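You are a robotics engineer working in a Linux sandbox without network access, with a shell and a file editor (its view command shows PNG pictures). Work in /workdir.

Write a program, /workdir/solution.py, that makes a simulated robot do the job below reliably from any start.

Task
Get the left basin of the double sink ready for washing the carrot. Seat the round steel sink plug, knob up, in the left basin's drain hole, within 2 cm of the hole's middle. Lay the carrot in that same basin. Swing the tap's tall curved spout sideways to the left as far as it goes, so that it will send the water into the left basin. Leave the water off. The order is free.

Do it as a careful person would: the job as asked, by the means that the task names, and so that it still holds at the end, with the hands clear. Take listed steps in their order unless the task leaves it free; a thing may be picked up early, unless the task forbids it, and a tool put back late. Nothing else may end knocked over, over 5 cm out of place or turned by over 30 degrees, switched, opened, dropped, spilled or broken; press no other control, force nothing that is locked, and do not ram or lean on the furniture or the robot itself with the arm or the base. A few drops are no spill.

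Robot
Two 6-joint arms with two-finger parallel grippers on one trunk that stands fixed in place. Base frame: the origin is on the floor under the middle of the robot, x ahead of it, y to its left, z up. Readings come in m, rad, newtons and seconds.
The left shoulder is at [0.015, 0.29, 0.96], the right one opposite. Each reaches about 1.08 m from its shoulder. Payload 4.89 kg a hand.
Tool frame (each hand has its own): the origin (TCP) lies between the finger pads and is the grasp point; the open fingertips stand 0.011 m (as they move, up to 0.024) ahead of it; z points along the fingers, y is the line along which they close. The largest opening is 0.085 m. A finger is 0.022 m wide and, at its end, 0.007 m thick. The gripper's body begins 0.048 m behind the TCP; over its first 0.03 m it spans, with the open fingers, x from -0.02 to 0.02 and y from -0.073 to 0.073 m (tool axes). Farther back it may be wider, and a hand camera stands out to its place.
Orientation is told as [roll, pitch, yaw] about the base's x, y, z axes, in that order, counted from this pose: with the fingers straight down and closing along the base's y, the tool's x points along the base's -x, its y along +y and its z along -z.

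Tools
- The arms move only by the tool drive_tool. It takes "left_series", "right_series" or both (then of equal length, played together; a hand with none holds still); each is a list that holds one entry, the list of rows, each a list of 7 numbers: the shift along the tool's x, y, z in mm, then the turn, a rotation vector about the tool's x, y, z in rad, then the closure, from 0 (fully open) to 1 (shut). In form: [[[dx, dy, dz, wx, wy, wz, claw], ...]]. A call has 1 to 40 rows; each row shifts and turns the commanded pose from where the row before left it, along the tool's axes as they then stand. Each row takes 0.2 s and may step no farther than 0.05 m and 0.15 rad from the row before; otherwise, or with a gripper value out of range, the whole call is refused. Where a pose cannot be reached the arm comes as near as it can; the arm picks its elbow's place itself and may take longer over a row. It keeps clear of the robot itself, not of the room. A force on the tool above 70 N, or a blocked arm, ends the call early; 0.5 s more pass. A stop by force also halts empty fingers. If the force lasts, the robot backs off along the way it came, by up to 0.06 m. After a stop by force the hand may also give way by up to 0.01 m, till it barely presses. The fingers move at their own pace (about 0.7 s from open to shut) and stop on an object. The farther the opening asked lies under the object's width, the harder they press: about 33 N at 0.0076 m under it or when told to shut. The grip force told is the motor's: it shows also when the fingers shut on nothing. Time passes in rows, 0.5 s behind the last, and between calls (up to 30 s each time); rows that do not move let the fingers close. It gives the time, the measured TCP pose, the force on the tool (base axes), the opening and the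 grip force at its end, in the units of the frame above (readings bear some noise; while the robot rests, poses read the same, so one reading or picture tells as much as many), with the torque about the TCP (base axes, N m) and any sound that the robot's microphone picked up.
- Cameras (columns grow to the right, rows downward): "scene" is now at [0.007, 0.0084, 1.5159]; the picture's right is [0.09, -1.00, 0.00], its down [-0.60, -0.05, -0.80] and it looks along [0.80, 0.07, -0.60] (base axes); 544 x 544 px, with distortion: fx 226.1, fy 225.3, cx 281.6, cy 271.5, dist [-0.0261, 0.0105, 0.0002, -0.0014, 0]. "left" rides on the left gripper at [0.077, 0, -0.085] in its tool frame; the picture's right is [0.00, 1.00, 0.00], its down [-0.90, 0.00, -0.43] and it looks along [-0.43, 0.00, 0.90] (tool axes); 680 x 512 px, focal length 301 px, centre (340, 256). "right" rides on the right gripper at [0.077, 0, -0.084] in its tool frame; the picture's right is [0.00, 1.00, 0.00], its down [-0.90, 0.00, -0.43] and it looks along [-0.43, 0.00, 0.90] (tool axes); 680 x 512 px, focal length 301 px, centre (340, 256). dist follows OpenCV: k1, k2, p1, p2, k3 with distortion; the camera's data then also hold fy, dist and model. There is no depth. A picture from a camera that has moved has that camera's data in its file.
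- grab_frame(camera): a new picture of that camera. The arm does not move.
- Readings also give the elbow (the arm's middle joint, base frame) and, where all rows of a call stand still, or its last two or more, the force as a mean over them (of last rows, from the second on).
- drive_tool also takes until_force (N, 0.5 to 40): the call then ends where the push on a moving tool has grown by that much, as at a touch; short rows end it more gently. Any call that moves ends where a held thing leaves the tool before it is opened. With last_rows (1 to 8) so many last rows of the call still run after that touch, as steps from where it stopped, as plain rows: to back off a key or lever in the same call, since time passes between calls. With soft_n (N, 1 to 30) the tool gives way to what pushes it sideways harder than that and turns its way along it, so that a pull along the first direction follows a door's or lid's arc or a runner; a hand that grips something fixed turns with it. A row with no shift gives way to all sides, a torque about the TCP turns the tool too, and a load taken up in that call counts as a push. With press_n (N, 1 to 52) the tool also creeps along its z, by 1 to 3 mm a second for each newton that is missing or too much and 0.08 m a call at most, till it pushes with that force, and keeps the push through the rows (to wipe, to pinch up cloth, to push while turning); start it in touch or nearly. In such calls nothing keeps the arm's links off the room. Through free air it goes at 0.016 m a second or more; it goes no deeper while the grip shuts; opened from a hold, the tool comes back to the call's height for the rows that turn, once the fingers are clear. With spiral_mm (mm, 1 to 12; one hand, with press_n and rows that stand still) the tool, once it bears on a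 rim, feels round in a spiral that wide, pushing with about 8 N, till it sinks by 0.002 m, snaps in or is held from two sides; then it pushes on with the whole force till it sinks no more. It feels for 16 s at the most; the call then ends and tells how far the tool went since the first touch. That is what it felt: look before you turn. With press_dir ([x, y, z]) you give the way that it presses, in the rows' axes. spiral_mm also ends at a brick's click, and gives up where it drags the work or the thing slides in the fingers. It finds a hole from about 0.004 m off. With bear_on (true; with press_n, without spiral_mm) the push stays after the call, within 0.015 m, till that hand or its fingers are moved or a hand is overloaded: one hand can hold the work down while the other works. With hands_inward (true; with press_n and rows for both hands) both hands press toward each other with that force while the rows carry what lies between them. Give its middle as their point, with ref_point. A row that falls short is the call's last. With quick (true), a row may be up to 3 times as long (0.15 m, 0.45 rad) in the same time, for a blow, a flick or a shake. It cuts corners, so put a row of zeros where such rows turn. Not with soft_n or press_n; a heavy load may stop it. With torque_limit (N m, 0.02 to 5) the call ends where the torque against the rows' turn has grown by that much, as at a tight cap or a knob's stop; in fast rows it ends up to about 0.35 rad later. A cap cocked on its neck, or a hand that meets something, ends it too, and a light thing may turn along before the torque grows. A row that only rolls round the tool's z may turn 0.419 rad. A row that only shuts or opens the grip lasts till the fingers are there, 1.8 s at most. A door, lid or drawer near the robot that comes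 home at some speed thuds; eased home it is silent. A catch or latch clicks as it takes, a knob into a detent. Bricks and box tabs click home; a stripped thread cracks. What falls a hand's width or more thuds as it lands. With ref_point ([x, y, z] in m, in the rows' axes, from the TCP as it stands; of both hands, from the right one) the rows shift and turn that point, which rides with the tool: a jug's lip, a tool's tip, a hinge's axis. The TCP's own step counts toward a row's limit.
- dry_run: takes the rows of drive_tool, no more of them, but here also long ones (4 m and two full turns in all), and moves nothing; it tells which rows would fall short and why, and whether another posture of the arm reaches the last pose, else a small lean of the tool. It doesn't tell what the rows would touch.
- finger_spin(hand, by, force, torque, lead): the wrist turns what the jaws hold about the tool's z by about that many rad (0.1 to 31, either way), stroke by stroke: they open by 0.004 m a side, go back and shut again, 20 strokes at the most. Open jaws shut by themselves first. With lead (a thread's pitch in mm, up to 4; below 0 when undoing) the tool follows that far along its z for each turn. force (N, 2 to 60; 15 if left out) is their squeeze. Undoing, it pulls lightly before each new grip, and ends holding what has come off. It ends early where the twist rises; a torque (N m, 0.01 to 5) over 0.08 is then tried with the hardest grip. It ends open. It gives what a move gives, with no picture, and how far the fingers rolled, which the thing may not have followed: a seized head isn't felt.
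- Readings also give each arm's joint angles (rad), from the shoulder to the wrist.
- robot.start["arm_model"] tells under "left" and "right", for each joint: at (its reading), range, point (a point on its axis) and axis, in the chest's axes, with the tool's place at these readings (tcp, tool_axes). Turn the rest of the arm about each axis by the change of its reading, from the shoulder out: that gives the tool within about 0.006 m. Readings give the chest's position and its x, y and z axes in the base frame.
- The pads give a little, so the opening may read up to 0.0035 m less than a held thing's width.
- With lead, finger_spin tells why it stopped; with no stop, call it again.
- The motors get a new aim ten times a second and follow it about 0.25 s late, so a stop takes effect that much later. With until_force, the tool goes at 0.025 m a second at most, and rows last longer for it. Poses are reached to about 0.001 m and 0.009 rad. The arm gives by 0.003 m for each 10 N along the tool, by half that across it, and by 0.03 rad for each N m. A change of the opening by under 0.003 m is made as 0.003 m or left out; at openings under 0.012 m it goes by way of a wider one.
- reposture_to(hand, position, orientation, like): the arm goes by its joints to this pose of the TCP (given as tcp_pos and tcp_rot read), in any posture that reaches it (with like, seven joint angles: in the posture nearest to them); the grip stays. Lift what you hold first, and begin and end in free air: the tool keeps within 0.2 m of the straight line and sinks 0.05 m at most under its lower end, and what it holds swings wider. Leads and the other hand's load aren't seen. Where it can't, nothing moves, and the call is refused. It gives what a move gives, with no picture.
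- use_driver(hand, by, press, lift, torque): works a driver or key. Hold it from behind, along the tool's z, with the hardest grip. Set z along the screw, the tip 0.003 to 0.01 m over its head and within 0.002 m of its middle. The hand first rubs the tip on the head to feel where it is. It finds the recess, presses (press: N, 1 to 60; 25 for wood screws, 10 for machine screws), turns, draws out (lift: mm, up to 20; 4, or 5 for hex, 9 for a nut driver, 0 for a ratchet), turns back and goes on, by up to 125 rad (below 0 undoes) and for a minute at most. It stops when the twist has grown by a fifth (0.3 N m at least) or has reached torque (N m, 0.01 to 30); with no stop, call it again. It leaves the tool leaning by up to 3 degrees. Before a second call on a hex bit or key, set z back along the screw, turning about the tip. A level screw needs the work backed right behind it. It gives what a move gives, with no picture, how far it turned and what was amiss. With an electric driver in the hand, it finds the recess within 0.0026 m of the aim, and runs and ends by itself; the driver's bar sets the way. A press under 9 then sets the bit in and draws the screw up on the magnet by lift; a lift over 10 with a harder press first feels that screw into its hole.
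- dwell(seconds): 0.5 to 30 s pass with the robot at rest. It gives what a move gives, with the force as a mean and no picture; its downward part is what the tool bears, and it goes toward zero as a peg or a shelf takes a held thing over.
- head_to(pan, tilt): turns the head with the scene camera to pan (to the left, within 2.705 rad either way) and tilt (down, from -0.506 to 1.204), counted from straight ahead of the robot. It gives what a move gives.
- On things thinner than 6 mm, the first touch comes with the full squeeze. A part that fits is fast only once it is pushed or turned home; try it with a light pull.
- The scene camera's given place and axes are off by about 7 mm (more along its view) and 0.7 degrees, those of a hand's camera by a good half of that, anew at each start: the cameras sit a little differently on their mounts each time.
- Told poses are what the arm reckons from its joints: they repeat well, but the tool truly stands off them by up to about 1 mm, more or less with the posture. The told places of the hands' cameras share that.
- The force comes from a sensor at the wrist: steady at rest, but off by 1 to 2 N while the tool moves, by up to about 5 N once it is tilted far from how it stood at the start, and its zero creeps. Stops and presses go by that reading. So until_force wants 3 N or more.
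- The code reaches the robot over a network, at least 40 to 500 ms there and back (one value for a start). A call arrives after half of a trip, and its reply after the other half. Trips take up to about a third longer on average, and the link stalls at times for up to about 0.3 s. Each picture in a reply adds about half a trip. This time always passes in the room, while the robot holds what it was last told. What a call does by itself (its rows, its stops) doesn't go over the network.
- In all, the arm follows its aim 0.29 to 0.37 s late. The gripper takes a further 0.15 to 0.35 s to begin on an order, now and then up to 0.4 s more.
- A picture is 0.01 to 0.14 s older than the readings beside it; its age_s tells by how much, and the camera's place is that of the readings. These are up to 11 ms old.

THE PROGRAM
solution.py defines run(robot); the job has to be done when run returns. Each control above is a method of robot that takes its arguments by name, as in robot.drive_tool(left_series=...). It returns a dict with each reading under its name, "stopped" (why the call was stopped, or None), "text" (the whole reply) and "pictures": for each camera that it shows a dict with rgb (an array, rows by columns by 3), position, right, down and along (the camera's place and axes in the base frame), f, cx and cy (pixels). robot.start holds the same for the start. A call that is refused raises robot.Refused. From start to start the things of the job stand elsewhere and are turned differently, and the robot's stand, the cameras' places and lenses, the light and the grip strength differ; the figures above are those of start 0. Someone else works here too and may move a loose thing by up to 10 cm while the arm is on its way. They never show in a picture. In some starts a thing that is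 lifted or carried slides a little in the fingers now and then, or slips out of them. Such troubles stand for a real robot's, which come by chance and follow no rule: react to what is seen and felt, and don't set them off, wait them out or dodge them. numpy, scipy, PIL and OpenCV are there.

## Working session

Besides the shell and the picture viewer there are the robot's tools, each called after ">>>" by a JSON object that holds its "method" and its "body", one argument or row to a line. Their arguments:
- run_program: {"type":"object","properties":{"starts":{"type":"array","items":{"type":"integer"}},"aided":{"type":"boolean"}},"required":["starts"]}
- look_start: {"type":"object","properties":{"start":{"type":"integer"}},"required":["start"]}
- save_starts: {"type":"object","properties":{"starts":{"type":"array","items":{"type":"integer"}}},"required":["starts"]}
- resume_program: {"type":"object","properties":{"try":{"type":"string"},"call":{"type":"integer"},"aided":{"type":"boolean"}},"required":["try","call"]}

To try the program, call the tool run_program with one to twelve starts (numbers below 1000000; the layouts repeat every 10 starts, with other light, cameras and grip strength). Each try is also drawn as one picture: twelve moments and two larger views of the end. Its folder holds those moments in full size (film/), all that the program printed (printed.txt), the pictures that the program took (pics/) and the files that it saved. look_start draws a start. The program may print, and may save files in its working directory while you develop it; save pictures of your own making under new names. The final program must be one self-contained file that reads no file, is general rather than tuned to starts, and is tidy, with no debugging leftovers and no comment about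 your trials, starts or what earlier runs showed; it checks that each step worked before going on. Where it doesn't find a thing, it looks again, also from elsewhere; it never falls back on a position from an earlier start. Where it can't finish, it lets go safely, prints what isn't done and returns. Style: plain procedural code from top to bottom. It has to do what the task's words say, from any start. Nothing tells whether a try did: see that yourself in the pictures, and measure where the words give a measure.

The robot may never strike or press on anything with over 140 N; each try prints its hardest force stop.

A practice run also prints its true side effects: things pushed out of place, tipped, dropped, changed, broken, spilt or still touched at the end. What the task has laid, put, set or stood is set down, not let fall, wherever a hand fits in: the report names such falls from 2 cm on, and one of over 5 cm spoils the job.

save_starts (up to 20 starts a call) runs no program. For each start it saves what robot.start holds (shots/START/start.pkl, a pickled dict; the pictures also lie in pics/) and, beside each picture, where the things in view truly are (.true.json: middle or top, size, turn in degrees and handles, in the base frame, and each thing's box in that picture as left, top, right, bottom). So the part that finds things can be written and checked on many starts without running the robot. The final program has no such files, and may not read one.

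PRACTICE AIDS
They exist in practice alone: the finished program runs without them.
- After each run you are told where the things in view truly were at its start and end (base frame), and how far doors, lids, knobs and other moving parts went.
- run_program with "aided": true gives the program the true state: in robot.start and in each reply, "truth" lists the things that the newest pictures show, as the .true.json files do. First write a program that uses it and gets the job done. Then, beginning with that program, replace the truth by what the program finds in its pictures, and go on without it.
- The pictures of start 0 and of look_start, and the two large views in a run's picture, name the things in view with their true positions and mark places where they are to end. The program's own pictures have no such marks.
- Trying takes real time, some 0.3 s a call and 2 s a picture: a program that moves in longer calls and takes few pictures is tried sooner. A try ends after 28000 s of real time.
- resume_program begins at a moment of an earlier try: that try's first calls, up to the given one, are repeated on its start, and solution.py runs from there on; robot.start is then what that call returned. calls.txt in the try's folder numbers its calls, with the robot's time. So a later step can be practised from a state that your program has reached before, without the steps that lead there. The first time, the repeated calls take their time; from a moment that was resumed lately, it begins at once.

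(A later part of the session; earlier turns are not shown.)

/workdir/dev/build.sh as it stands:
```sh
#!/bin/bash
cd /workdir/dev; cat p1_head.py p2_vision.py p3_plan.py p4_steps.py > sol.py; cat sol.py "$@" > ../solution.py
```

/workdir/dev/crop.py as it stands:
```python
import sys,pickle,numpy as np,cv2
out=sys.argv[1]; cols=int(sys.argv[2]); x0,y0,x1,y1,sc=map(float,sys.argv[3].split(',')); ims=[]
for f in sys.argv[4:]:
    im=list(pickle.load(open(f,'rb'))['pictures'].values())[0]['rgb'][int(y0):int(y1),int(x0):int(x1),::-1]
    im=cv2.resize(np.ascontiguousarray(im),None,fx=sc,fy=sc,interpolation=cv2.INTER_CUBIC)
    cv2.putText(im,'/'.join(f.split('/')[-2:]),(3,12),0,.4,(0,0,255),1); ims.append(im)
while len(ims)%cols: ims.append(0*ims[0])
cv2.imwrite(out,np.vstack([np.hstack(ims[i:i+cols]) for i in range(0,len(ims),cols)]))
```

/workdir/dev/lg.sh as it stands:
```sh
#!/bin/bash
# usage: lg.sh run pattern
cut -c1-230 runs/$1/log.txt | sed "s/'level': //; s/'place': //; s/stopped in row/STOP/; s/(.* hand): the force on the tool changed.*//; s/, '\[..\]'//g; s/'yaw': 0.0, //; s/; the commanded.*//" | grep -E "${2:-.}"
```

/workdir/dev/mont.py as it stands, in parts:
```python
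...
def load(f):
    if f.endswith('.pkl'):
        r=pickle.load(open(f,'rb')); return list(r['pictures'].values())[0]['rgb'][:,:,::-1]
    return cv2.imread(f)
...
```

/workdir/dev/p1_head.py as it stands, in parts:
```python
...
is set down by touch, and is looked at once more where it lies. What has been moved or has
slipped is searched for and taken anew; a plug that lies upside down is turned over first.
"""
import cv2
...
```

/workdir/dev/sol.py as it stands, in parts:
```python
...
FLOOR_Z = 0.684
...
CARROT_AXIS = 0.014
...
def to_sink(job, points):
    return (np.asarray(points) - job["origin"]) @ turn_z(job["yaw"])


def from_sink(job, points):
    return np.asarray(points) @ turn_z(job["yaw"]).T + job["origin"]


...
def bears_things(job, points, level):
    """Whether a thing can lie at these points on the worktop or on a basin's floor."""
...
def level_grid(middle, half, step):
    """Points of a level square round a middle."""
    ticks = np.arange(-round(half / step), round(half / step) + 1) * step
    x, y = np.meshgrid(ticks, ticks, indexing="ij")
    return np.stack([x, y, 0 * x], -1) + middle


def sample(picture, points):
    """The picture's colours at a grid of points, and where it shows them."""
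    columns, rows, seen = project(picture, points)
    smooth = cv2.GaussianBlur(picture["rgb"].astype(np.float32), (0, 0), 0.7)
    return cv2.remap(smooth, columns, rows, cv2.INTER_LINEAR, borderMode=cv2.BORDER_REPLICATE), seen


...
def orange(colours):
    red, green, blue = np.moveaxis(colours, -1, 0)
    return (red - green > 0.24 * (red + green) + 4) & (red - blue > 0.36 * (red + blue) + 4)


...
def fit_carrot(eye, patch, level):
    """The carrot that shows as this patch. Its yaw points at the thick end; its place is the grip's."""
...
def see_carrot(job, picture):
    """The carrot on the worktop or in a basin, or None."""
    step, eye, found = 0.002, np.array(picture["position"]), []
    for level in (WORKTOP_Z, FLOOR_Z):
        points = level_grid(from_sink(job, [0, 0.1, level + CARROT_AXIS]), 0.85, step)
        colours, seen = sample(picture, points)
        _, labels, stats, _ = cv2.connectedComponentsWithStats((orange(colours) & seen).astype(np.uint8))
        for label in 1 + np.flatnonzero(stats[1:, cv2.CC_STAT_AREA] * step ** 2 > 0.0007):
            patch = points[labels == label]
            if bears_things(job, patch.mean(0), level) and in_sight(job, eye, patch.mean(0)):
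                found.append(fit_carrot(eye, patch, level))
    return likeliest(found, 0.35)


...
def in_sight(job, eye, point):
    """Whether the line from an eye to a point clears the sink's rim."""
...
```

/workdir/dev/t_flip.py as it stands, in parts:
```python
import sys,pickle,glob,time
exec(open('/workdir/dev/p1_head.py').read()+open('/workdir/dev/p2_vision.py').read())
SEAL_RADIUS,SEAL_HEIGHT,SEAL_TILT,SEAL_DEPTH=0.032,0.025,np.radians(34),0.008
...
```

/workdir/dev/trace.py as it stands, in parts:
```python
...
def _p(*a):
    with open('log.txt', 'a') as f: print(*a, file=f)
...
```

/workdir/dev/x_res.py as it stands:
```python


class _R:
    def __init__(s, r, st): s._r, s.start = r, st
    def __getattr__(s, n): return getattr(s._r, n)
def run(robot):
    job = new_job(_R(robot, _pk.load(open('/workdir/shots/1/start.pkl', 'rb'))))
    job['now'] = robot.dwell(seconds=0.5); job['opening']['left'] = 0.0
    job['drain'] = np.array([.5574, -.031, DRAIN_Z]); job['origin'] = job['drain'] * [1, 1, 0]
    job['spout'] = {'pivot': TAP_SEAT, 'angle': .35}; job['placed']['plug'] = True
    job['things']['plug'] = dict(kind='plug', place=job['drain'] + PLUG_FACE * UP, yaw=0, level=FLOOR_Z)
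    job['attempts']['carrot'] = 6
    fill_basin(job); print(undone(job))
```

```bash
cd /workdir; dev/lg.sh 018_start1 | cut -c1-140 | head -12; echo; dev/lg.sh 019_start7 | grep -v "see_thing.*None" | sed "s/{'cost.*'hand'://; s/'pose'://; s/'shift.*//" | cut -c1-135 | head -50
```

```text
108.4 s01 see_thing ['carrot'] None 
108.4 s02 see_thing ['carrot'] {[0.5741, 0.1114, 0.698], 0.684, 'yaw': -0.135, 'score': 0.912} 
108.4 s02 find_thing ['carrot'] {[0.5741, 0.1114, 0.698], 0.684, 'yaw': -0.135, 'score': 0.912} 
108.4 s02 plan_for [] None 
116.1 s03 see_thing ['carrot'] None 
116.1 s03 draw_out_carrot [] False 
116.1 s04 see_thing ['carrot'] None 
116.1 s05 see_thing ['carrot'] {[0.5722, 0.1142, 0.698], 0.684, 'yaw': -0.111, 'score': 0.933} 
116.1 s05 find_thing ['carrot'] {[0.5722, 0.1142, 0.698], 0.684, 'yaw': -0.111, 'score': 0.933} 
116.1 s05 plan_for [] None 
116.1 s06 see_thing ['carrot'] None 
116.1 s06 draw_out_carrot [] False 

221.1 s01 see_thing ['carrot'] {[0.5077, 0.0968, 0.698], 0.684, 'yaw': -3.083, 'score': 0.957} 
221.1 s01 find_thing ['carrot'] {[0.5077, 0.0968, 0.698], 0.684, 'yaw': -3.083, 'score': 0.957} 
221.1 s01 plan_for [] None 
224.6 s02 see_thing ['carrot'] {[0.5053, 0.0977, 0.698], 0.684, 'yaw': -3.065, 'score': 0.95} 
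224.6 s02 plan_for [] None 
224.6 s02 plan_stroke [] {'total': 0.341, 'hand': 'left',  [[0.5045, 0.0945, 0.7458]], 
   236.6 drive left [0.5051, 0.0952, 0.7348] [1.1, 2.3, -0.1] w 0.0 4 STOP 25 
242.0 s02 draw_out_carrot [] True 
242.0 s03 see_thing ['carrot'] {[0.5037, 0.0849, 0.698], 0.684, 'yaw': 3.104, 'score': 0.944} 
242.0 s03 find_thing ['carrot'] {[0.5037, 0.0849, 0.698], 0.684, 'yaw': 3.104, 'score': 0.944} 
242.0 s03 plan_for []  'left',  [[0.5035, 0.0788, 0.7148]], 'twist': 0.0, 'lean': 0.0, 
   242.0 TRAVEL FAILED left [0.5025, 0.0532, 0.7853] [0.5099, -0.0081, 0.7837]
242.0 s03 plan_for []  'left',  [[0.5035, 0.0788, 0.7148]], 'twist': 3.142, 'lean': 0.0, 
249.7 s04 see_thing ['carrot'] {[0.5066, 0.0821, 0.698], 0.684, 'yaw': -3.015, 'score': 0.954} 
249.7 s04 plan_for []  'left',  [[0.5047, 0.0754, 0.7158]], 'twist': 3.142, 'lean': 0.14, 
252.7 s05 see_thing ['carrot'] {[0.5075, 0.0832, 0.698], 0.684, 'yaw': -3.021, 'score': 0.955} 
   256.6 drive left [0.506, 0.0757, 0.7155] [0.1, 1.6, -0.4] w 0.0597 6 
   258.3 set_fingers left [0.506, 0.0756, 0.7158] [0.1, 1.5, -0.2] w 0.0275  
260.2 s06 pick_up ['carrot'] True 
   264.3 drive left [0.5105, 0.0373, 0.7463] [-0.4, 0.5, -0.6] w 0.0275 5 
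   267.4 drive left [0.5107, 0.0371, 0.7176] [-0.5, 0.9, 0.6] w 0.0275 5 STOP 12 
   268.9 set_fingers left [0.5107, 0.0371, 0.7176] [-0.4, 0.7, 0.3] w 0.05  
270.8 s06 set_down ['carrot'] True 
274.1 s07 see_thing ['carrot'] {[0.513, 0.0432, 0.698], 0.684, 'yaw': -2.92, 'score': 0.955} 
282.6 s09 check_basin [] None [{'plug': False, 'carrot': True}]
323.5 s36 find_thing ['plug'] None 
323.5 s38 see_thing ['upturned plug'] {[0.5598, -0.0448, 0.706], 0.684, 'yaw': -0.262, 'score': 1.138} 
323.5 s38 find_thing ['upturned plug'] {[0.5598, -0.0448, 0.706], 0.684, 'yaw': -0.262, 'score': 1.138} 
355.8 s41 hover_over_upturned_plug []  'left',  [[0.5479, -0.0332, 0.7047]], 'twist': 3.142, 'lean': 0.436, 
   359.5 drive left [0.5484, -0.033, 0.7041] [1.4, -0.9, 1.0] w 0.0853 6 
   361.6 set_fingers left [0.5487, -0.0328, 0.7055] [0.8, -0.9, 4.1] w 0.0624  
363.7 s42 pick_up ['upturned plug'] True 
   365.6 drive left [0.5478, 0.0014, 0.8211] [1.7, -1.3, 0.8] w 0.0108  STOP 4 (left hand): the held thing left the tool
   371.7 TRAVEL FAILED left [0.5055, 0.3171, 0.9516] [0.5051, 0.317, 0.9524]
371.7 s42 set_down ['upturned plug'] False 
415.3 s69 find_thing ['plug'] None 
415.3 s70 see_thing ['upturned plug'] {[0.6836, -0.0548, 0.6992], 0.684, 'yaw': -0.785, 'score': 1.004} 
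415.3 s70 find_thing ['upturned plug'] {[0.6836, -0.0548, 0.6992], 0.684, 'yaw': -0.785, 'score': 1.004} 
436.0 s73 hover_over_upturned_plug [] None 
481.8 s100 find_thing ['plug'] None 
481.8 s101 see_thing ['upturned plug'] {[0.6846, -0.0562, 0.6987], 0.684, 'yaw': -0.524, 'score': 1.045} 
481.8 s101 find_thing ['upturned plug'] {[0.6846, -0.0562, 0.6987], 0.684, 'yaw': -0.524, 'score': 1.045} 
502.2 s104 hover_over_upturned_plug [] None 
547.2 s131 find_thing ['plug'] None 
547.2 s132 see_thing ['upturned plug'] {[0.6838, -0.0558, 0.6992], 0.684, 'yaw': -0.524, 'score': 1.012} 
547.2 s132 find_thing ['upturned plug'] {[0.6838, -0.0558, 0.6992], 0.684, 'yaw': -0.524, 'score': 1.012} 
568.0 s135 hover_over_upturned_plug [] None 
```

```bash
cd /workdir; python dev/crop.py pics/c.png 2 0,0,680,512,0.7 runs/018_start1/s01.pkl runs/018_start1/s03.pkl; python - <<'E'
import pickle
exec(open('dev/sol.py').read())
for n in (1,3):
    job=pickle.load(open(f'runs/018_start1/s0{n}.pkl','rb')); picture=job['pictures']['left']; eye=np.array(picture['position']); step=.002; level=FLOOR_Z
    points = level_grid(from_sink(job, [0, 0.1, level + CARROT_AXIS]), 0.85, step)
    colours, seen = sample(picture, points)
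    _, labels, stats, _ = cv2.connectedComponentsWithStats((orange(colours) & seen).astype(np.uint8))
    for label in 1 + np.flatnonzero(stats[1:, cv2.CC_STAT_AREA] * step ** 2 > 0.0007):
        p=points[labels==label]; print(n,len(p)*4e-6,to_sink(job,p.mean(0)).round(3),bears_things(job,p.mean(0),level),in_sight(job,eye,p.mean(0)),round(fit_carrot(eye,p,level)['score'],2))
E
```

```text
1 0.012808 [0.022 0.165 0.698] False True 1.0
3 0.0135 [0.028 0.169 0.698] False True 1.0
```

View /workdir/pics/c.png

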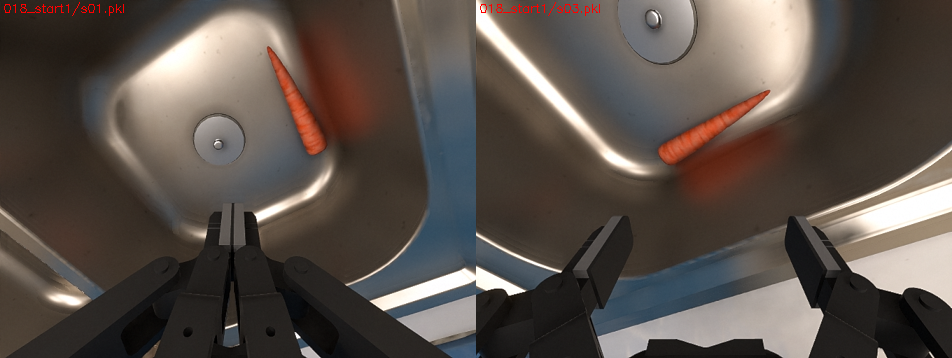

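```bash
cd /workdir; python - <<'E'
def sub(f,a,b):
    s=open(f).read(); assert s.count(a)==1,(f,a,s.count(a)); open(f,'w').write(s.replace(a,b))
sub('dev/p2_vision.py','''            patch = points[labels == label]
''','''            patch, red = points[labels == label], colours[labels == label, 0]
            if level == FLOOR_Z and len(patch) * step ** 2 > 0.007:
                patch = patch[red > 0.75 * np.percentile(red, 95)]  # Leave out its mirror image in the steel.
''')
E
dev/build.sh trace.py x_res.py; python - <<'E'
import pickle,glob
exec(open('/workdir/dev/v3/solution.py').read()); old=see_carrot; import types
O=dict(globals()); old=types.FunctionType(old.__code__,O)
exec(open('/workdir/dev/sol.py').read())
n=0
for f in sorted(glob.glob('/workdir/runs/018*/s??.pkl')+glob.glob('/workdir/runs/016*/s??.pkl')+glob.glob('/workdir/runs/013_start[149]/s??.pkl')+glob.glob('/workdir/runs/012*/s1?.pkl')):
    job=pickle.load(open(f,'rb')); p=list(job['pictures'].values())[0]
    if job['by']=='pick_up': continue
    a,b=old(job,p),see_carrot(job,p); n+=1
    sh=lambda t:t and (t['place'].round(3).tolist(),round(float(t['yaw']),2),round(float(t['score']),2))
    if sh(a)!=sh(b): print(f[14:],job['by'],sh(a),sh(b))
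print(n)
E
```

```text
016_start1/s13.pkl find_thing None ([0.586, 0.098, 0.698], 0.02, 0.96)
016_start1/s14.pkl find_thing ([0.573, 0.11, 0.698], -0.12, 0.92) ([0.572, 0.09, 0.698], 0.0, 0.84)
016_start1/s15.pkl find_thing None ([0.586, 0.098, 0.698], 0.02, 0.96)
016_start1/s16.pkl find_thing ([0.574, 0.112, 0.698], -0.13, 0.91) ([0.573, 0.09, 0.698], 0.0, 0.85)
016_start1/s17.pkl find_thing None ([0.586, 0.098, 0.698], 0.02, 0.96)
016_start1/s18.pkl find_thing ([0.573, 0.112, 0.698], -0.14, 0.92) ([0.574, 0.09, 0.698], 0.0, 0.84)
016_start1/s21.pkl look_at None ([0.587, 0.099, 0.698], 0.04, 0.96)
016_start1/s24.pkl look_at None ([0.588, 0.099, 0.698], 0.04, 0.95)
016_start1/s27.pkl look_at None ([0.587, 0.099, 0.698], 0.04, 0.96)
018_start1/s01.pkl find_thing None ([0.585, 0.095, 0.698], 0.02, 0.97)
018_start1/s02.pkl find_thing ([0.574, 0.111, 0.698], -0.14, 0.91) ([0.573, 0.091, 0.698], 0.01, 0.84)
018_start1/s03.pkl look_at None ([0.589, 0.097, 0.698], 0.04, 0.98)
018_start1/s04.pkl find_thing None ([0.589, 0.097, 0.698], 0.04, 0.98)
018_start1/s05.pkl find_thing ([0.572, 0.114, 0.698], -0.11, 0.93) ([0.573, 0.091, 0.698], 0.01, 0.86)
018_start1/s06.pkl look_at None ([0.589, 0.097, 0.698], 0.04, 0.98)
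207
```

>>> {"method": "resume_program", "body": {
  "try": "016_start1",
  "call": 40,
  "aided": true
}}

```text
start 1: the program ran to its end; ended at 194 s after 32 calls; force stops 0; side effects: carrot was dropped, not set down; spout was not taken as far as it goes; carrot was let fall 21 cm into its place; picture: runs/020_start1/film.png
truly, at the start (base frame, m): sink plug middle [0.507, 0.396, 0.874], turned 147.0 degrees; left plug hole top [0.557, -0.032, 0.68], turned -90.0 degrees; carrot middle [0.768, 0.268, 0.876], turned -13.0 degrees; left sink basin top [0.557, -0.032, 0.684], turned -90.0 degrees; tap spout middle [0.687, -0.25, 1.131], turned to 20.0 degrees (shut 20.0, open -45.0)
truly, at the end (base frame, m): sink plug middle [0.558, -0.032, 0.694], turned 147.0 degrees; left plug hole top [0.557, -0.032, 0.68], turned -90.0 degrees; carrot middle [0.577, 0.038, 0.7], turned -17.0 degrees; left sink basin top [0.557, -0.032, 0.684], turned -90.0 degrees; tap spout middle [0.687, -0.25, 1.131], turned to 20.0 degrees (shut 20.0, open -45.0); tap lever middle [0.729, -0.164, 0.939], turned to 0.0 degrees (shut 0.0, open 35.0); tap temperature knob middle [0.73, -0.178, 0.903], turned to 0.0 degrees (shut 0.0, open 80.0); tip-out tray middle [0.255, -0.2, 0.753], turned to -0.0 degrees (shut 0.0, open 40.0)
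truly, parts that move: tap spout turns from 20 (shut) to -45 (open) degrees: 20 at the start, 20 to 20 on the way, 20 at the end; tap lever turns from 0 (shut) to 35 (open) degrees: 0 at the start, 0 to 0 on the way, 0 at the end; tap temperature knob turns from 0 (shut) to 80 (open) degrees: 0 at the start, 0 to 0 on the way, 0 at the end; tip-out tray turns from 0 (shut) to 40 (open) degrees: -0 at the start, -0 to -0 on the way, -0 at the end; utensil drawer slides from 0 (shut) to 380 (open) mm: 0 at the start, 0 to 0 on the way, 0 at the end
['the spout is not swung to its left stop']
```

```bash
cd /workdir; dev/lg.sh 020_start1 | grep -v "see_thing.*None" | sed "s/{'cost.*'hand'://; s/'pose'://; s/'shift.*//" | cut -c1-135 | head -34
```

```text
108.4 s01 see_thing ['carrot'] {[0.5849, 0.0955, 0.698], 0.684, 'yaw': 0.02, 'score': 0.968} 
108.4 s01 find_thing ['carrot'] {[0.5849, 0.0955, 0.698], 0.684, 'yaw': 0.02, 'score': 0.968} 
108.4 s01 plan_for [] None 
115.2 s02 see_thing ['carrot'] {[0.5891, 0.0966, 0.698], 0.684, 'yaw': 0.029, 'score': 0.963} 
115.2 s02 plan_for [] None 
115.2 s02 plan_stroke [] {'total': 0.295, 'hand': 'left',  [[0.5888, 0.0935, 0.7458]], 
   127.6 drive left [0.5887, 0.0931, 0.7365] [-0.4, 0.2, 1.0] w 0.0 4 STOP 25 
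134.1 s02 draw_out_carrot [] True 
134.1 s03 see_thing ['carrot'] {[0.587, 0.1087, 0.698], 0.684, 'yaw': 0.273, 'score': 0.973} 
134.1 s03 find_thing ['carrot'] {[0.587, 0.1087, 0.698], 0.684, 'yaw': 0.273, 'score': 0.973} 
134.1 s03 plan_for [] None 
139.3 s04 see_thing ['carrot'] {[0.5906, 0.093, 0.698], 0.684, 'yaw': 0.031, 'score': 0.976} 
139.3 s04 plan_for [] None 
139.3 s04 plan_stroke [] {'total': 0.037, 'hand': 'left',  [[0.59, 0.0998, 0.7458]], 
   152.3 drive left [0.5903, 0.1001, 0.7148] [-0.9, 0.5, 0.6] w 0.0 4 
158.6 s04 draw_out_carrot [] True 
158.6 s05 see_thing ['carrot'] {[0.5816, 0.0297, 0.698], 0.684, 'yaw': 0.111, 'score': 0.875} 
158.6 s05 find_thing ['carrot'] {[0.5816, 0.0297, 0.698], 0.684, 'yaw': 0.111, 'score': 0.875} 
158.6 s05 plan_for []  'left',  [[0.5816, 0.0297, 0.709]], 'twist': 0.0, 'lean': 0.0, 
164.4 s06 see_thing ['carrot'] {[0.5838, 0.0168, 0.698], 0.684, 'yaw': -0.116, 'score': 0.997} 
164.4 s06 plan_for []  'left',  [[0.5841, 0.0193, 0.7123]], 'twist': 0.0, 'lean': 0.0, 
167.5 s07 see_thing ['carrot'] {[0.5837, 0.0169, 0.698], 0.684, 'yaw': -0.141, 'score': 0.998} 
   172.6 drive left [0.5828, 0.0192, 0.7128] [0.1, 0.1, 0.4] w 0.0599 6 
   175.1 set_fingers left [0.5827, 0.0193, 0.7127] [-0.5, -0.3, 0.7] w 0.0272  
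177.4 s08 pick_up ['carrot'] True 
   182.1 drive left [0.6019, 0.0382, 0.7418] [-0.1, -0.7, -0.6] w 0.0272 5 
   185.5 drive left [0.6019, 0.0383, 0.7128] [-0.3, 1.0, 1.1] w 0.0272 5 STOP 12 
   187.2 set_fingers left [0.602, 0.0383, 0.7127] [-0.1, 0.8, -0.2] w 0.0501  
189.3 s08 set_down ['carrot'] True 
192.8 s09 see_thing ['plug'] {[0.5566, -0.035, 0.692], 0.684, 'score': 1.162} 
192.8 s09 see_thing ['carrot'] {[0.6026, 0.0276, 0.698], 0.684, 'yaw': -0.277, 'score': 0.981} 
192.8 s09 check_basin [] None [{'plug': True, 'carrot': True}]
```

```bash
cd /workdir; cat > dev/x_stroke.py <<'E'


_pf = plan_for
_ps = plan_stroke
_done = [0]
def plan_for(job, thing):
    return None if thing['kind'] == 'carrot' and not _done[0] else _pf(job, thing)
def plan_stroke(job, c):
    _done[0] = 1
    p = _ps(job, c)
    if p: _p('AXES', p['pose'][1].round(2).tolist(), p['shift'].round(3))
    return p
E
dev/build.sh trace.py x_stroke.py
```

```text
(no output)
```

>>> {"method": "run_program", "body": {
  "starts": [0,7],
  "aided": true
}}

```text
start 0: the program ran to its end; ended at 218 s after 92 calls; force stops 0; side effects: none; picture: runs/021_start0/film.png
truly, at the start (base frame, m): sink plug middle [0.366, 0.401, 0.874], turned -23.0 degrees; left plug hole top [0.557, -0.032, 0.68], turned -90.0 degrees; carrot middle [0.769, 0.418, 0.876], turned -173.0 degrees; left sink basin top [0.557, -0.032, 0.684], turned -90.0 degrees; tap spout middle [0.687, -0.249, 1.131], turned to 20.0 degrees (shut 20.0, open -45.0)
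truly, at the end (base frame, m): sink plug middle [0.557, -0.033, 0.694], turned -23.0 degrees; left plug hole top [0.557, -0.032, 0.68], turned -90.0 degrees; carrot middle [0.54, 0.044, 0.7], turned -165.0 degrees; left sink basin top [0.557, -0.032, 0.684], turned -90.0 degrees; tap spout middle [0.701, -0.199, 1.131], turned to -50.0 degrees (shut 20.0, open -45.0); bin liner middle [0.672, 0.569, 1.132]; scrap bin middle [0.672, 0.568, 1.102], turned -90.0 degrees
truly, parts that move: tap spout turns from 20 (shut) to -45 (open) degrees: 20 at the start, -50 to 20 on the way, -50 at the end; tap lever turns from 0 (shut) to 35 (open) degrees: 0 at the start, 0 to 0 on the way, 0 at the end; tap temperature knob turns from 0 (shut) to 80 (open) degrees: 0 at the start, 0 to 0 on the way, 0 at the end; tip-out tray turns from 0 (shut) to 40 (open) degrees: -0 at the start, -0 to -0 on the way, -0 at the end; utensil drawer slides from 0 (shut) to 380 (open) mm: 0 at the start, 0 to 0 on the way, 0 at the end
Done: the left basin is ready.

start 7: the program ran to its end; ended at 200 s after 80 calls; force stops 0; side effects: none; picture: runs/021_start7/film.png
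truly, at the start (base frame, m): sink plug middle [0.322, 0.311, 0.874], turned 128.0 degrees; left plug hole top [0.557, -0.032, 0.68], turned -90.0 degrees; carrot middle [0.718, 0.384, 0.876], turned -114.0 degrees; left sink basin top [0.557, -0.032, 0.684], turned -90.0 degrees; tap spout middle [0.687, -0.25, 1.131], turned to 20.0 degrees (shut 20.0, open -45.0)
truly, at the end (base frame, m): sink plug middle [0.556, -0.033, 0.694], turned 129.0 degrees; left plug hole top [0.557, -0.032, 0.68], turned -90.0 degrees; carrot middle [0.484, -0.014, 0.691], turned -108.0 degrees; left sink basin top [0.557, -0.032, 0.684], turned -90.0 degrees; tap spout middle [0.701, -0.199, 1.131], turned to -50.0 degrees (shut 20.0, open -45.0); bin liner middle [0.672, 0.568, 1.132]; scrap bin middle [0.672, 0.568, 1.102], turned -90.0 degrees
truly, parts that move: tap spout turns from 20 (shut) to -45 (open) degrees: 20 at the start, -50 to 20 on the way, -50 at the end; tap lever turns from 0 (shut) to 35 (open) degrees: 0 at the start, 0 to 0 on the way, 0 at the end; tap temperature knob turns from 0 (shut) to 80 (open) degrees: 0 at the start, 0 to 0 on the way, 0 at the end; tip-out tray turns from 0 (shut) to 40 (open) degrees: -0 at the start, -0 to -0 on the way, -0 at the end; utensil drawer slides from 0 (shut) to 380 (open) mm: 0 at the start, 0 to 0 on the way, 0 at the end
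Done: the left basin is ready.
```

```bash
cd /workdir; for r in runs/021_*; do dev/lg.sh ${r#runs/} "AXES|carrot|stroke|FAILED" | grep -v "see_thing.*None" | sed "s/{'cost.*'hand'://; s/'pose'://; s/'shift.*//" | cut -c1-125 | grep -v "check_basin" | head -11; echo; done
```

```text
0.0 s00 see_thing ['carrot'] {[0.7232, 0.3949, 0.874], 0.86, 'yaw': -3.066, 'score': 0.769} 
90.5 s15 see_thing ['carrot'] {[0.7399, 0.4125, 0.874], 0.86, 'yaw': -3.046, 'score': 0.932} 
90.5 s15 plan_stroke [] {'total': -0.55, 'hand': 'left',  [[0.7284, 0.4251, 0.9178]], 
AXES [[-0.32, -0.87, 0.38], [-0.56, 0.5, 0.66], [-0.77, 0.0, -0.64]] [ 0.006 -0.06   0.   ]
106.8 s15 draw_out_carrot [] True 
106.8 s16 see_thing ['carrot'] {[0.7488, 0.3509, 0.874], 0.86, 'yaw': 0.409, 'score': 0.437} 
106.8 s16 find_thing ['carrot'] {[0.7488, 0.3509, 0.874], 0.86, 'yaw': 0.409, 'score': 0.437} 
110.2 s17 see_thing ['carrot'] {[0.7444, 0.3443, 0.874], 0.86, 'yaw': -2.755, 'score': 0.917} 
113.3 s18 see_thing ['carrot'] {[0.7448, 0.3447, 0.874], 0.86, 'yaw': -2.755, 'score': 0.916} 
121.9 s19 pick_up ['carrot'] True 
134.2 s19 set_down ['carrot'] True 

0.0 s00 see_thing ['carrot'] {[0.7313, 0.3511, 0.874], 0.86, 'yaw': -1.961, 'score': 0.857} 
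71.9 s10 see_thing ['carrot'] {[0.7062, 0.3599, 0.874], 0.86, 'yaw': -1.993, 'score': 0.963} 
71.9 s10 plan_stroke [] {'total': -0.97, 'hand': 'left',  [[0.6675, 0.3714, 0.9218]], 
AXES [[-0.82, 0.0, 0.57], [0.0, 1.0, 0.0], [-0.57, 0.0, -0.82]] [ 0.055 -0.025  0.   ]
89.0 s10 draw_out_carrot [] True 
89.0 s11 see_thing ['carrot'] {[0.7598, 0.348, 0.874], 0.86, 'yaw': -1.546, 'score': 0.996} 
89.0 s11 find_thing ['carrot'] {[0.7598, 0.348, 0.874], 0.86, 'yaw': -1.546, 'score': 0.996} 
95.2 s12 see_thing ['carrot'] {[0.7575, 0.3495, 0.874], 0.86, 'yaw': -1.731, 'score': 0.977} 
98.6 s13 see_thing ['carrot'] {[0.758, 0.3495, 0.874], 0.86, 'yaw': -1.716, 'score': 0.975} 
106.6 s14 pick_up ['carrot'] True 
118.8 s14 set_down ['carrot'] True 
```

```bash
cd /workdir; python - <<'E'
def sub(f,a,b):
    s=open(f).read(); assert s.count(a)==1,(f,a,s.count(a)); open(f,'w').write(s.replace(a,b))
sub('dev/p1_head.py','''slipped is searched for and taken anew; a plug that lies upside down is turned over first.
''','''slipped is searched for and taken anew; a plug that lies upside down is turned over first,
and a carrot that lies too close to something for a grip is first drawn into the open.
''')
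E
dev/build.sh; wc -l solution.py; awk 'length>120' solution.py; cat > dev/lint.py <<'E'
import ast,re,builtins
src=open('/workdir/solution.py').read(); t=ast.parse(src)
top=set()
for n in t.body:
    if isinstance(n,ast.FunctionDef): top.add(n.name)
    elif isinstance(n,ast.Assign): top|={x.id for tg in n.targets for x in ast.walk(tg) if isinstance(x,ast.Name)}
    elif isinstance(n,(ast.Import,ast.ImportFrom)): top|={a.asname or a.name for a in n.names}
used={x.id for x in ast.walk(t) if isinstance(x,ast.Name) and isinstance(x.ctx,ast.Load)}
print('unused top:',top-used-{'run'})
for f in t.body:
    if isinstance(f,ast.FunctionDef):
        st={x.id for x in ast.walk(f) if isinstance(x,ast.Name) and isinstance(x.ctx,ast.Store)}|{a.arg for x in ast.walk(f) if isinstance(x,ast.arguments) for a in x.args+([x.vararg] if x.vararg else [])+([x.kwarg] if x.kwarg else [])}|{x.name for x in ast.walk(f) if isinstance(x,(ast.FunctionDef,ast.ExceptHandler)) and x is not f and x.name}
        ld={x.id for x in ast.walk(f) if isinstance(x,ast.Name) and isinstance(x.ctx,ast.Load)}
        if st-ld-{'_'}: print(f.name,'unused',st-ld-{'_'})
        if ld-st-top-set(dir(builtins)): print(f.name,'UNDEFINED',ld-st-top-set(dir(builtins)))
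print([l for l in src.split('\n') if re.search(r'truth|pickle|open\(|layout|trial|debug|_p\(',l)])
E
python dev/lint.py; md5sum solution.py; mkdir -p dev/v4; cp dev/p?_*.py solution.py dev/v4/
```

```text
1144 solution.py
unused top: set()
[]
a662866eaaacae72f00b3a72302b7161  solution.py
```

>>> {"method": "run_program", "body": {
  "starts": [106,107,108,109,110,111,112,113,114,115]
}}

```text
start 106: the program ran to its end; ended at 151 s after 57 calls; force stops 0; side effects: none; picture: runs/022_start106/film.png
truly, at the start (base frame, m): sink plug middle [0.303, 0.424, 0.874], turned -144.0 degrees; left plug hole top [0.557, -0.032, 0.68], turned -90.0 degrees; carrot middle [0.587, 0.256, 0.876], turned 158.0 degrees; left sink basin top [0.557, -0.032, 0.684], turned -90.0 degrees; tap spout middle [0.687, -0.25, 1.131], turned to 20.0 degrees (shut 20.0, open -45.0)
truly, at the end (base frame, m): sink plug middle [0.558, -0.032, 0.694], turned -143.0 degrees; left plug hole top [0.557, -0.032, 0.68], turned -90.0 degrees; carrot middle [0.521, -0.099, 0.7], turned 150.0 degrees; left sink basin top [0.557, -0.032, 0.684], turned -90.0 degrees; tap spout middle [0.701, -0.199, 1.131], turned to -50.0 degrees (shut 20.0, open -45.0); bin liner middle [0.672, 0.568, 1.132]; scrap bin middle [0.672, 0.568, 1.102], turned -90.0 degrees
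truly, parts that move: tap spout turns from 20 (shut) to -45 (open) degrees: 20 at the start, -50 to 20 on the way, -50 at the end; tap lever turns from 0 (shut) to 35 (open) degrees: 0 at the start, 0 to 0 on the way, 0 at the end; tap temperature knob turns from 0 (shut) to 80 (open) degrees: 0 at the start, 0 to 0 on the way, 0 at the end; tip-out tray turns from 0 (shut) to 40 (open) degrees: -0 at the start, -0 to -0 on the way, -0 at the end; utensil drawer slides from 0 (shut) to 380 (open) mm: 0 at the start, 0 to 0 on the way, 0 at the end
Done: the left basin is ready.

start 107: the program ran to its end; ended at 156 s after 60 calls; force stops 0; side effects: none; picture: runs/022_start107/film.png
truly, at the start (base frame, m): sink plug middle [0.322, 0.311, 0.874], turned 128.0 degrees; left plug hole top [0.557, -0.032, 0.68], turned -90.0 degrees; carrot middle [0.718, 0.384, 0.876], turned -114.0 degrees; left sink basin top [0.557, -0.032, 0.684], turned -90.0 degrees; tap spout middle [0.687, -0.25, 1.131], turned to 20.0 degrees (shut 20.0, open -45.0)
truly, at the end (base frame, m): sink plug middle [0.556, -0.033, 0.694], turned 128.0 degrees; left plug hole top [0.557, -0.032, 0.68], turned -90.0 degrees; carrot middle [0.479, -0.01, 0.7], turned -105.0 degrees; left sink basin top [0.557, -0.032, 0.684], turned -90.0 degrees; tap spout middle [0.701, -0.199, 1.131], turned to -50.0 degrees (shut 20.0, open -45.0); bin liner middle [0.672, 0.568, 1.132]; scrap bin middle [0.672, 0.568, 1.102], turned -90.0 degrees
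truly, parts that move: tap spout turns from 20 (shut) to -45 (open) degrees: 20 at the start, -50 to 20 on the way, -50 at the end; tap lever turns from 0 (shut) to 35 (open) degrees: 0 at the start, 0 to 0 on the way, 0 at the end; tap temperature knob turns from 0 (shut) to 80 (open) degrees: 0 at the start, 0 to 0 on the way, 0 at the end; tip-out tray turns from 0 (shut) to 40 (open) degrees: -0 at the start, -0 to -0 on the way, -0 at the end; utensil drawer slides from 0 (shut) to 380 (open) mm: 0 at the start, 0 to 0 on the way, 0 at the end
Done: the left basin is ready.

start 108: the program ran to its end; ended at 170 s after 56 calls; force stops 0; side effects: none; picture: runs/022_start108/film.png
truly, at the start (base frame, m): sink plug middle [0.313, 0.379, 0.874], turned 145.0 degrees; left plug hole top [0.557, 0.018, 0.68], turned -90.0 degrees; carrot middle [0.631, 0.42, 0.876], turned -124.0 degrees; left sink basin top [0.557, 0.018, 0.684], turned -90.0 degrees; tap spout middle [0.687, -0.2, 1.131], turned to 20.0 degrees (shut 20.0, open -45.0)
truly, at the end (base frame, m): sink plug middle [0.556, 0.018, 0.694], turned 146.0 degrees; left plug hole top [0.557, 0.018, 0.68], turned -90.0 degrees; carrot middle [0.49, 0.061, 0.7], turned -119.0 degrees; left sink basin top [0.557, 0.018, 0.684], turned -90.0 degrees; tap spout middle [0.701, -0.149, 1.131], turned to -50.0 degrees (shut 20.0, open -45.0); bin liner middle [0.672, 0.618, 1.132]; scrap bin middle [0.672, 0.618, 1.102], turned -90.0 degrees
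truly, parts that move: tap spout turns from 20 (shut) to -45 (open) degrees: 20 at the start, -50 to 20 on the way, -50 at the end; tap lever turns from 0 (shut) to 35 (open) degrees: 0 at the start, 0 to 0 on the way, 0 at the end; tap temperature knob turns from 0 (shut) to 80 (open) degrees: 0 at the start, 0 to 0 on the way, 0 at the end; tip-out tray turns from 0 (shut) to 40 (open) degrees: -0 at the start, -0 to -0 on the way, -0 at the end; utensil drawer slides from 0 (shut) to 380 (open) mm: 0 at the start, 0 to 0 on the way, 0 at the end
Done: the left basin is ready.

start 109: the program ran to its end; ended at 174 s after 59 calls; force stops 0; side effects: none; picture: runs/022_start109/film.png
truly, at the start (base frame, m): sink plug middle [0.433, 0.328, 0.874], turned 37.0 degrees; left plug hole top [0.557, -0.032, 0.68], turned -90.0 degrees; carrot middle [0.579, 0.39, 0.876], turned -9.0 degrees; left sink basin top [0.557, -0.032, 0.684], turned -90.0 degrees; tap spout middle [0.687, -0.25, 1.131], turned to 20.0 degrees (shut 20.0, open -45.0)
truly, at the end (base frame, m): sink plug middle [0.558, -0.032, 0.694], turned 40.0 degrees; left plug hole top [0.557, -0.032, 0.68], turned -90.0 degrees; carrot middle [0.582, 0.043, 0.7], turned -14.0 degrees; left sink basin top [0.557, -0.032, 0.684], turned -90.0 degrees; tap spout middle [0.701, -0.199, 1.131], turned to -50.0 degrees (shut 20.0, open -45.0); bin liner middle [0.672, 0.568, 1.132]; scrap bin middle [0.672, 0.568, 1.102], turned -90.0 degrees
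truly, parts that move: tap spout turns from 20 (shut) to -45 (open) degrees: 20 at the start, -50 to 20 on the way, -50 at the end; tap lever turns from 0 (shut) to 35 (open) degrees: 0 at the start, 0 to 0 on the way, 0 at the end; tap temperature knob turns from 0 (shut) to 80 (open) degrees: 0 at the start, 0 to 0 on the way, 0 at the end; tip-out tray turns from 0 (shut) to 40 (open) degrees: -0 at the start, -0 to -0 on the way, -0 at the end; utensil drawer slides from 0 (shut) to 380 (open) mm: 0 at the start, 0 to 0 on the way, 0 at the end
Done: the left basin is ready.

start 110: the program ran to its end; ended at 183 s after 71 calls; force stops 0; side effects: none; picture: runs/022_start110/film.png
truly, at the start (base frame, m): sink plug middle [0.366, 0.401, 0.874], turned -23.0 degrees; left plug hole top [0.557, -0.032, 0.68], turned -90.0 degrees; carrot middle [0.769, 0.418, 0.876], turned -173.0 degrees; left sink basin top [0.557, -0.032, 0.684], turned -90.0 degrees; tap spout middle [0.687, -0.25, 1.131], turned to 20.0 degrees (shut 20.0, open -45.0)
truly, at the end (base frame, m): sink plug middle [0.557, -0.031, 0.694], turned -27.0 degrees; left plug hole top [0.557, -0.032, 0.68], turned -90.0 degrees; carrot middle [0.539, -0.107, 0.7], turned 165.0 degrees; left sink basin top [0.557, -0.032, 0.684], turned -90.0 degrees; tap spout middle [0.701, -0.199, 1.131], turned to -50.0 degrees (shut 20.0, open -45.0); bin liner middle [0.672, 0.568, 1.132]; scrap bin middle [0.672, 0.568, 1.102], turned -90.0 degrees
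truly, parts that move: tap spout turns from 20 (shut) to -45 (open) degrees: 20 at the start, -50 to 20 on the way, -50 at the end; tap lever turns from 0 (shut) to 35 (open) degrees: 0 at the start, 0 to 0 on the way, 0 at the end; tap temperature knob turns from 0 (shut) to 80 (open) degrees: 0 at the start, 0 to 0 on the way, 0 at the end; tip-out tray turns from 0 (shut) to 40 (open) degrees: -0 at the start, -0 to -0 on the way, -0 at the end; utensil drawer slides from 0 (shut) to 380 (open) mm: 0 at the start, 0 to 0 on the way, 0 at the end
Done: the left basin is ready.

start 111: the program ran to its end; ended at 183 s after 70 calls; force stops 0; side effects: none; picture: runs/022_start111/film.png
truly, at the start (base frame, m): sink plug middle [0.507, 0.396, 0.874], turned 147.0 degrees; left plug hole top [0.557, -0.032, 0.68], turned -90.0 degrees; carrot middle [0.768, 0.268, 0.876], turned -13.0 degrees; left sink basin top [0.557, -0.032, 0.684], turned -90.0 degrees; tap spout middle [0.687, -0.25, 1.131], turned to 20.0 degrees (shut 20.0, open -45.0)
truly, at the end (base frame, m): sink plug middle [0.556, -0.032, 0.694], turned 150.0 degrees; left plug hole top [0.557, -0.032, 0.68], turned -90.0 degrees; carrot middle [0.576, 0.041, 0.7], turned -15.0 degrees; left sink basin top [0.557, -0.032, 0.684], turned -90.0 degrees; tap spout middle [0.701, -0.199, 1.131], turned to -50.0 degrees (shut 20.0, open -45.0); bin liner middle [0.672, 0.568, 1.132]; scrap bin middle [0.672, 0.568, 1.102], turned -90.0 degrees
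truly, parts that move: tap spout turns from 20 (shut) to -45 (open) degrees: 20 at the start, -50 to 20 on the way, -50 at the end; tap lever turns from 0 (shut) to 35 (open) degrees: 0 at the start, 0 to 0 on the way, 0 at the end; tap temperature knob turns from 0 (shut) to 80 (open) degrees: 0 at the start, 0 to 0 on the way, 0 at the end; tip-out tray turns from 0 (shut) to 40 (open) degrees: -0 at the start, -0 to -0 on the way, -0 at the end; utensil drawer slides from 0 (shut) to 380 (open) mm: 0 at the start, 0 to 0 on the way, 0 at the end
Done: the left basin is ready.

start 112: the program ran to its end; ended at 153 s after 56 calls; force stops 0; side effects: none; picture: runs/022_start112/film.png
truly, at the start (base frame, m): sink plug middle [0.297, 0.234, 0.874], turned -83.0 degrees; left plug hole top [0.557, -0.032, 0.68], turned -90.0 degrees; carrot middle [0.396, 0.482, 0.876], turned -48.0 degrees; left sink basin top [0.557, -0.032, 0.684], turned -90.0 degrees; tap spout middle [0.687, -0.249, 1.131], turned to 20.0 degrees (shut 20.0, open -45.0)
truly, at the end (base frame, m): sink plug middle [0.558, -0.032, 0.694], turned -83.0 degrees; left plug hole top [0.557, -0.032, 0.68], turned -90.0 degrees; carrot middle [0.611, 0.024, 0.7], turned -44.0 degrees; left sink basin top [0.557, -0.032, 0.684], turned -90.0 degrees; tap spout middle [0.701, -0.199, 1.131], turned to -50.0 degrees (shut 20.0, open -45.0); bin liner middle [0.672, 0.569, 1.132]; scrap bin middle [0.672, 0.568, 1.102], turned -90.0 degrees
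truly, parts that move: tap spout turns from 20 (shut) to -45 (open) degrees: 20 at the start, -50 to 20 on the way, -50 at the end; tap lever turns from 0 (shut) to 35 (open) degrees: 0 at the start, 0 to 0 on the way, 0 at the end; tap temperature knob turns from 0 (shut) to 80 (open) degrees: 0 at the start, 0 to 0 on the way, 0 at the end; tip-out tray turns from 0 (shut) to 40 (open) degrees: -0 at the start, -0 to -0 on the way, -0 at the end; utensil drawer slides from 0 (shut) to 380 (open) mm: 0 at the start, 0 to 0 on the way, 0 at the end
Done: the left basin is ready.

start 113: the program ran to its end; ended at 179 s after 66 calls; force stops 0; side effects: none; picture: runs/022_start113/film.png
truly, at the start (base frame, m): sink plug middle [0.444, 0.328, 0.874], turned 117.0 degrees; left plug hole top [0.557, -0.032, 0.68], turned -90.0 degrees; carrot middle [0.739, 0.334, 0.876], turned 36.0 degrees; left sink basin top [0.557, -0.032, 0.684], turned -90.0 degrees; tap spout middle [0.687, -0.25, 1.131], turned to 20.0 degrees (shut 20.0, open -45.0)
truly, at the end (base frame, m): sink plug middle [0.558, -0.031, 0.694], turned 118.0 degrees; left plug hole top [0.557, -0.032, 0.68], turned -90.0 degrees; carrot middle [0.483, -0.009, 0.7], turned 75.0 degrees; left sink basin top [0.557, -0.032, 0.684], turned -90.0 degrees; tap spout middle [0.701, -0.199, 1.131], turned to -50.0 degrees (shut 20.0, open -45.0); bin liner middle [0.672, 0.568, 1.132]; scrap bin middle [0.672, 0.568, 1.102], turned -90.0 degrees
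truly, parts that move: tap spout turns from 20 (shut) to -45 (open) degrees: 20 at the start, -50 to 20 on the way, -50 at the end; tap lever turns from 0 (shut) to 35 (open) degrees: 0 at the start, 0 to 0 on the way, 0 at the end; tap temperature knob turns from 0 (shut) to 80 (open) degrees: 0 at the start, 0 to 0 on the way, 0 at the end; tip-out tray turns from 0 (shut) to 40 (open) degrees: -0 at the start, -0 to -0 on the way, -0 at the end; utensil drawer slides from 0 (shut) to 380 (open) mm: 0 at the start, 0 to 0 on the way, 0 at the end
Done: the left basin is ready.

start 114: the program ran to its end; ended at 182 s after 74 calls; force stops 0; side effects: none; picture: runs/022_start114/film.png
truly, at the start (base frame, m): sink plug middle [0.543, 0.187, 0.874], turned 120.0 degrees; left plug hole top [0.807, -0.082, 0.68], turned -90.0 degrees; carrot middle [0.69, 0.381, 0.876], turned -86.0 degrees; left sink basin top [0.807, -0.082, 0.684], turned -90.0 degrees; tap spout middle [0.937, -0.3, 1.131], turned to 20.0 degrees (shut 20.0, open -45.0)
truly, at the end (base frame, m): sink plug middle [0.809, -0.082, 0.695], turned 120.0 degrees; left plug hole top [0.807, -0.082, 0.68], turned -90.0 degrees; carrot middle [0.728, -0.083, 0.7], turned -90.0 degrees; left sink basin top [0.807, -0.082, 0.684], turned -90.0 degrees; tap spout middle [0.951, -0.249, 1.131], turned to -50.0 degrees (shut 20.0, open -45.0)
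truly, parts that move: tap spout turns from 20 (shut) to -45 (open) degrees: 20 at the start, -50 to 20 on the way, -50 at the end; tap lever turns from 0 (shut) to 35 (open) degrees: 0 at the start, 0 to 0 on the way, 0 at the end; tap temperature knob turns from 0 (shut) to 80 (open) degrees: 0 at the start, 0 to 0 on the way, 0 at the end; tip-out tray turns from 0 (shut) to 40 (open) degrees: -0 at the start, -0 to -0 on the way, -0 at the end; utensil drawer slides from 0 (shut) to 380 (open) mm: 0 at the start, 0 to 0 on the way, 0 at the end
Done: the left basin is ready.

start 115: the program ran to its end; ended at 166 s after 67 calls; force stops 0; side effects: none; picture: runs/022_start115/film.png
truly, at the start (base frame, m): sink plug middle [0.319, 0.435, 0.874], turned -175.0 degrees; left plug hole top [0.557, -0.032, 0.68], turned -90.0 degrees; carrot middle [0.731, 0.328, 0.876], turned -78.0 degrees; left sink basin top [0.557, -0.032, 0.684], turned -90.0 degrees; tap spout middle [0.687, -0.25, 1.131], turned to 20.0 degrees (shut 20.0, open -45.0)
truly, at the end (base frame, m): sink plug middle [0.558, -0.032, 0.694], turned -174.0 degrees; left plug hole top [0.557, -0.032, 0.68], turned -90.0 degrees; carrot middle [0.479, -0.033, 0.7], turned -87.0 degrees; left sink basin top [0.557, -0.032, 0.684], turned -90.0 degrees; tap spout middle [0.701, -0.199, 1.131], turned to -50.0 degrees (shut 20.0, open -45.0); bin liner middle [0.672, 0.568, 1.132]; scrap bin middle [0.672, 0.568, 1.102], turned -90.0 degrees
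truly, parts that move: tap spout turns from 20 (shut) to -45 (open) degrees: 20 at the start, -50 to 20 on the way, -50 at the end; tap lever turns from 0 (shut) to 35 (open) degrees: 0 at the start, 0 to 0 on the way, 0 at the end; tap temperature knob turns from 0 (shut) to 80 (open) degrees: 0 at the start, 0 to 0 on the way, 0 at the end; tip-out tray turns from 0 (shut) to 40 (open) degrees: -0 at the start, -0 to -0 on the way, -0 at the end; utensil drawer slides from 0 (shut) to 380 (open) mm: 0 at the start, 0 to 0 on the way, 0 at the end
Done: the left basin is ready.
```

```bash
cd /workdir; md5sum solution.py; wc -l solution.py; ls runs | tail -15; for s in 111 113 114 115; do echo == $s; ls runs/022_start$s*; cat runs/022_start$s*/printed.txt; done
```

```text
a662866eaaacae72f00b3a72302b7161  solution.py
1144 solution.py
018_start1
019_start7
020_start1
021_start0
021_start7
022_start106
022_start107
022_start108
022_start109
022_start110
022_start111
022_start112
022_start113
022_start114
022_start115
== 111
calls.txt
film
film.png
pics
printed.txt
solution.py
Done: the left basin is ready.
== 113
calls.txt
film
film.png
pics
printed.txt
solution.py
Done: the left basin is ready.
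== 114
calls.txt
film
film.png
pics
printed.txt
solution.py
Done: the left basin is ready.
== 115
calls.txt
film
film.png
pics
printed.txt
solution.py
Done: the left basin is ready.
```

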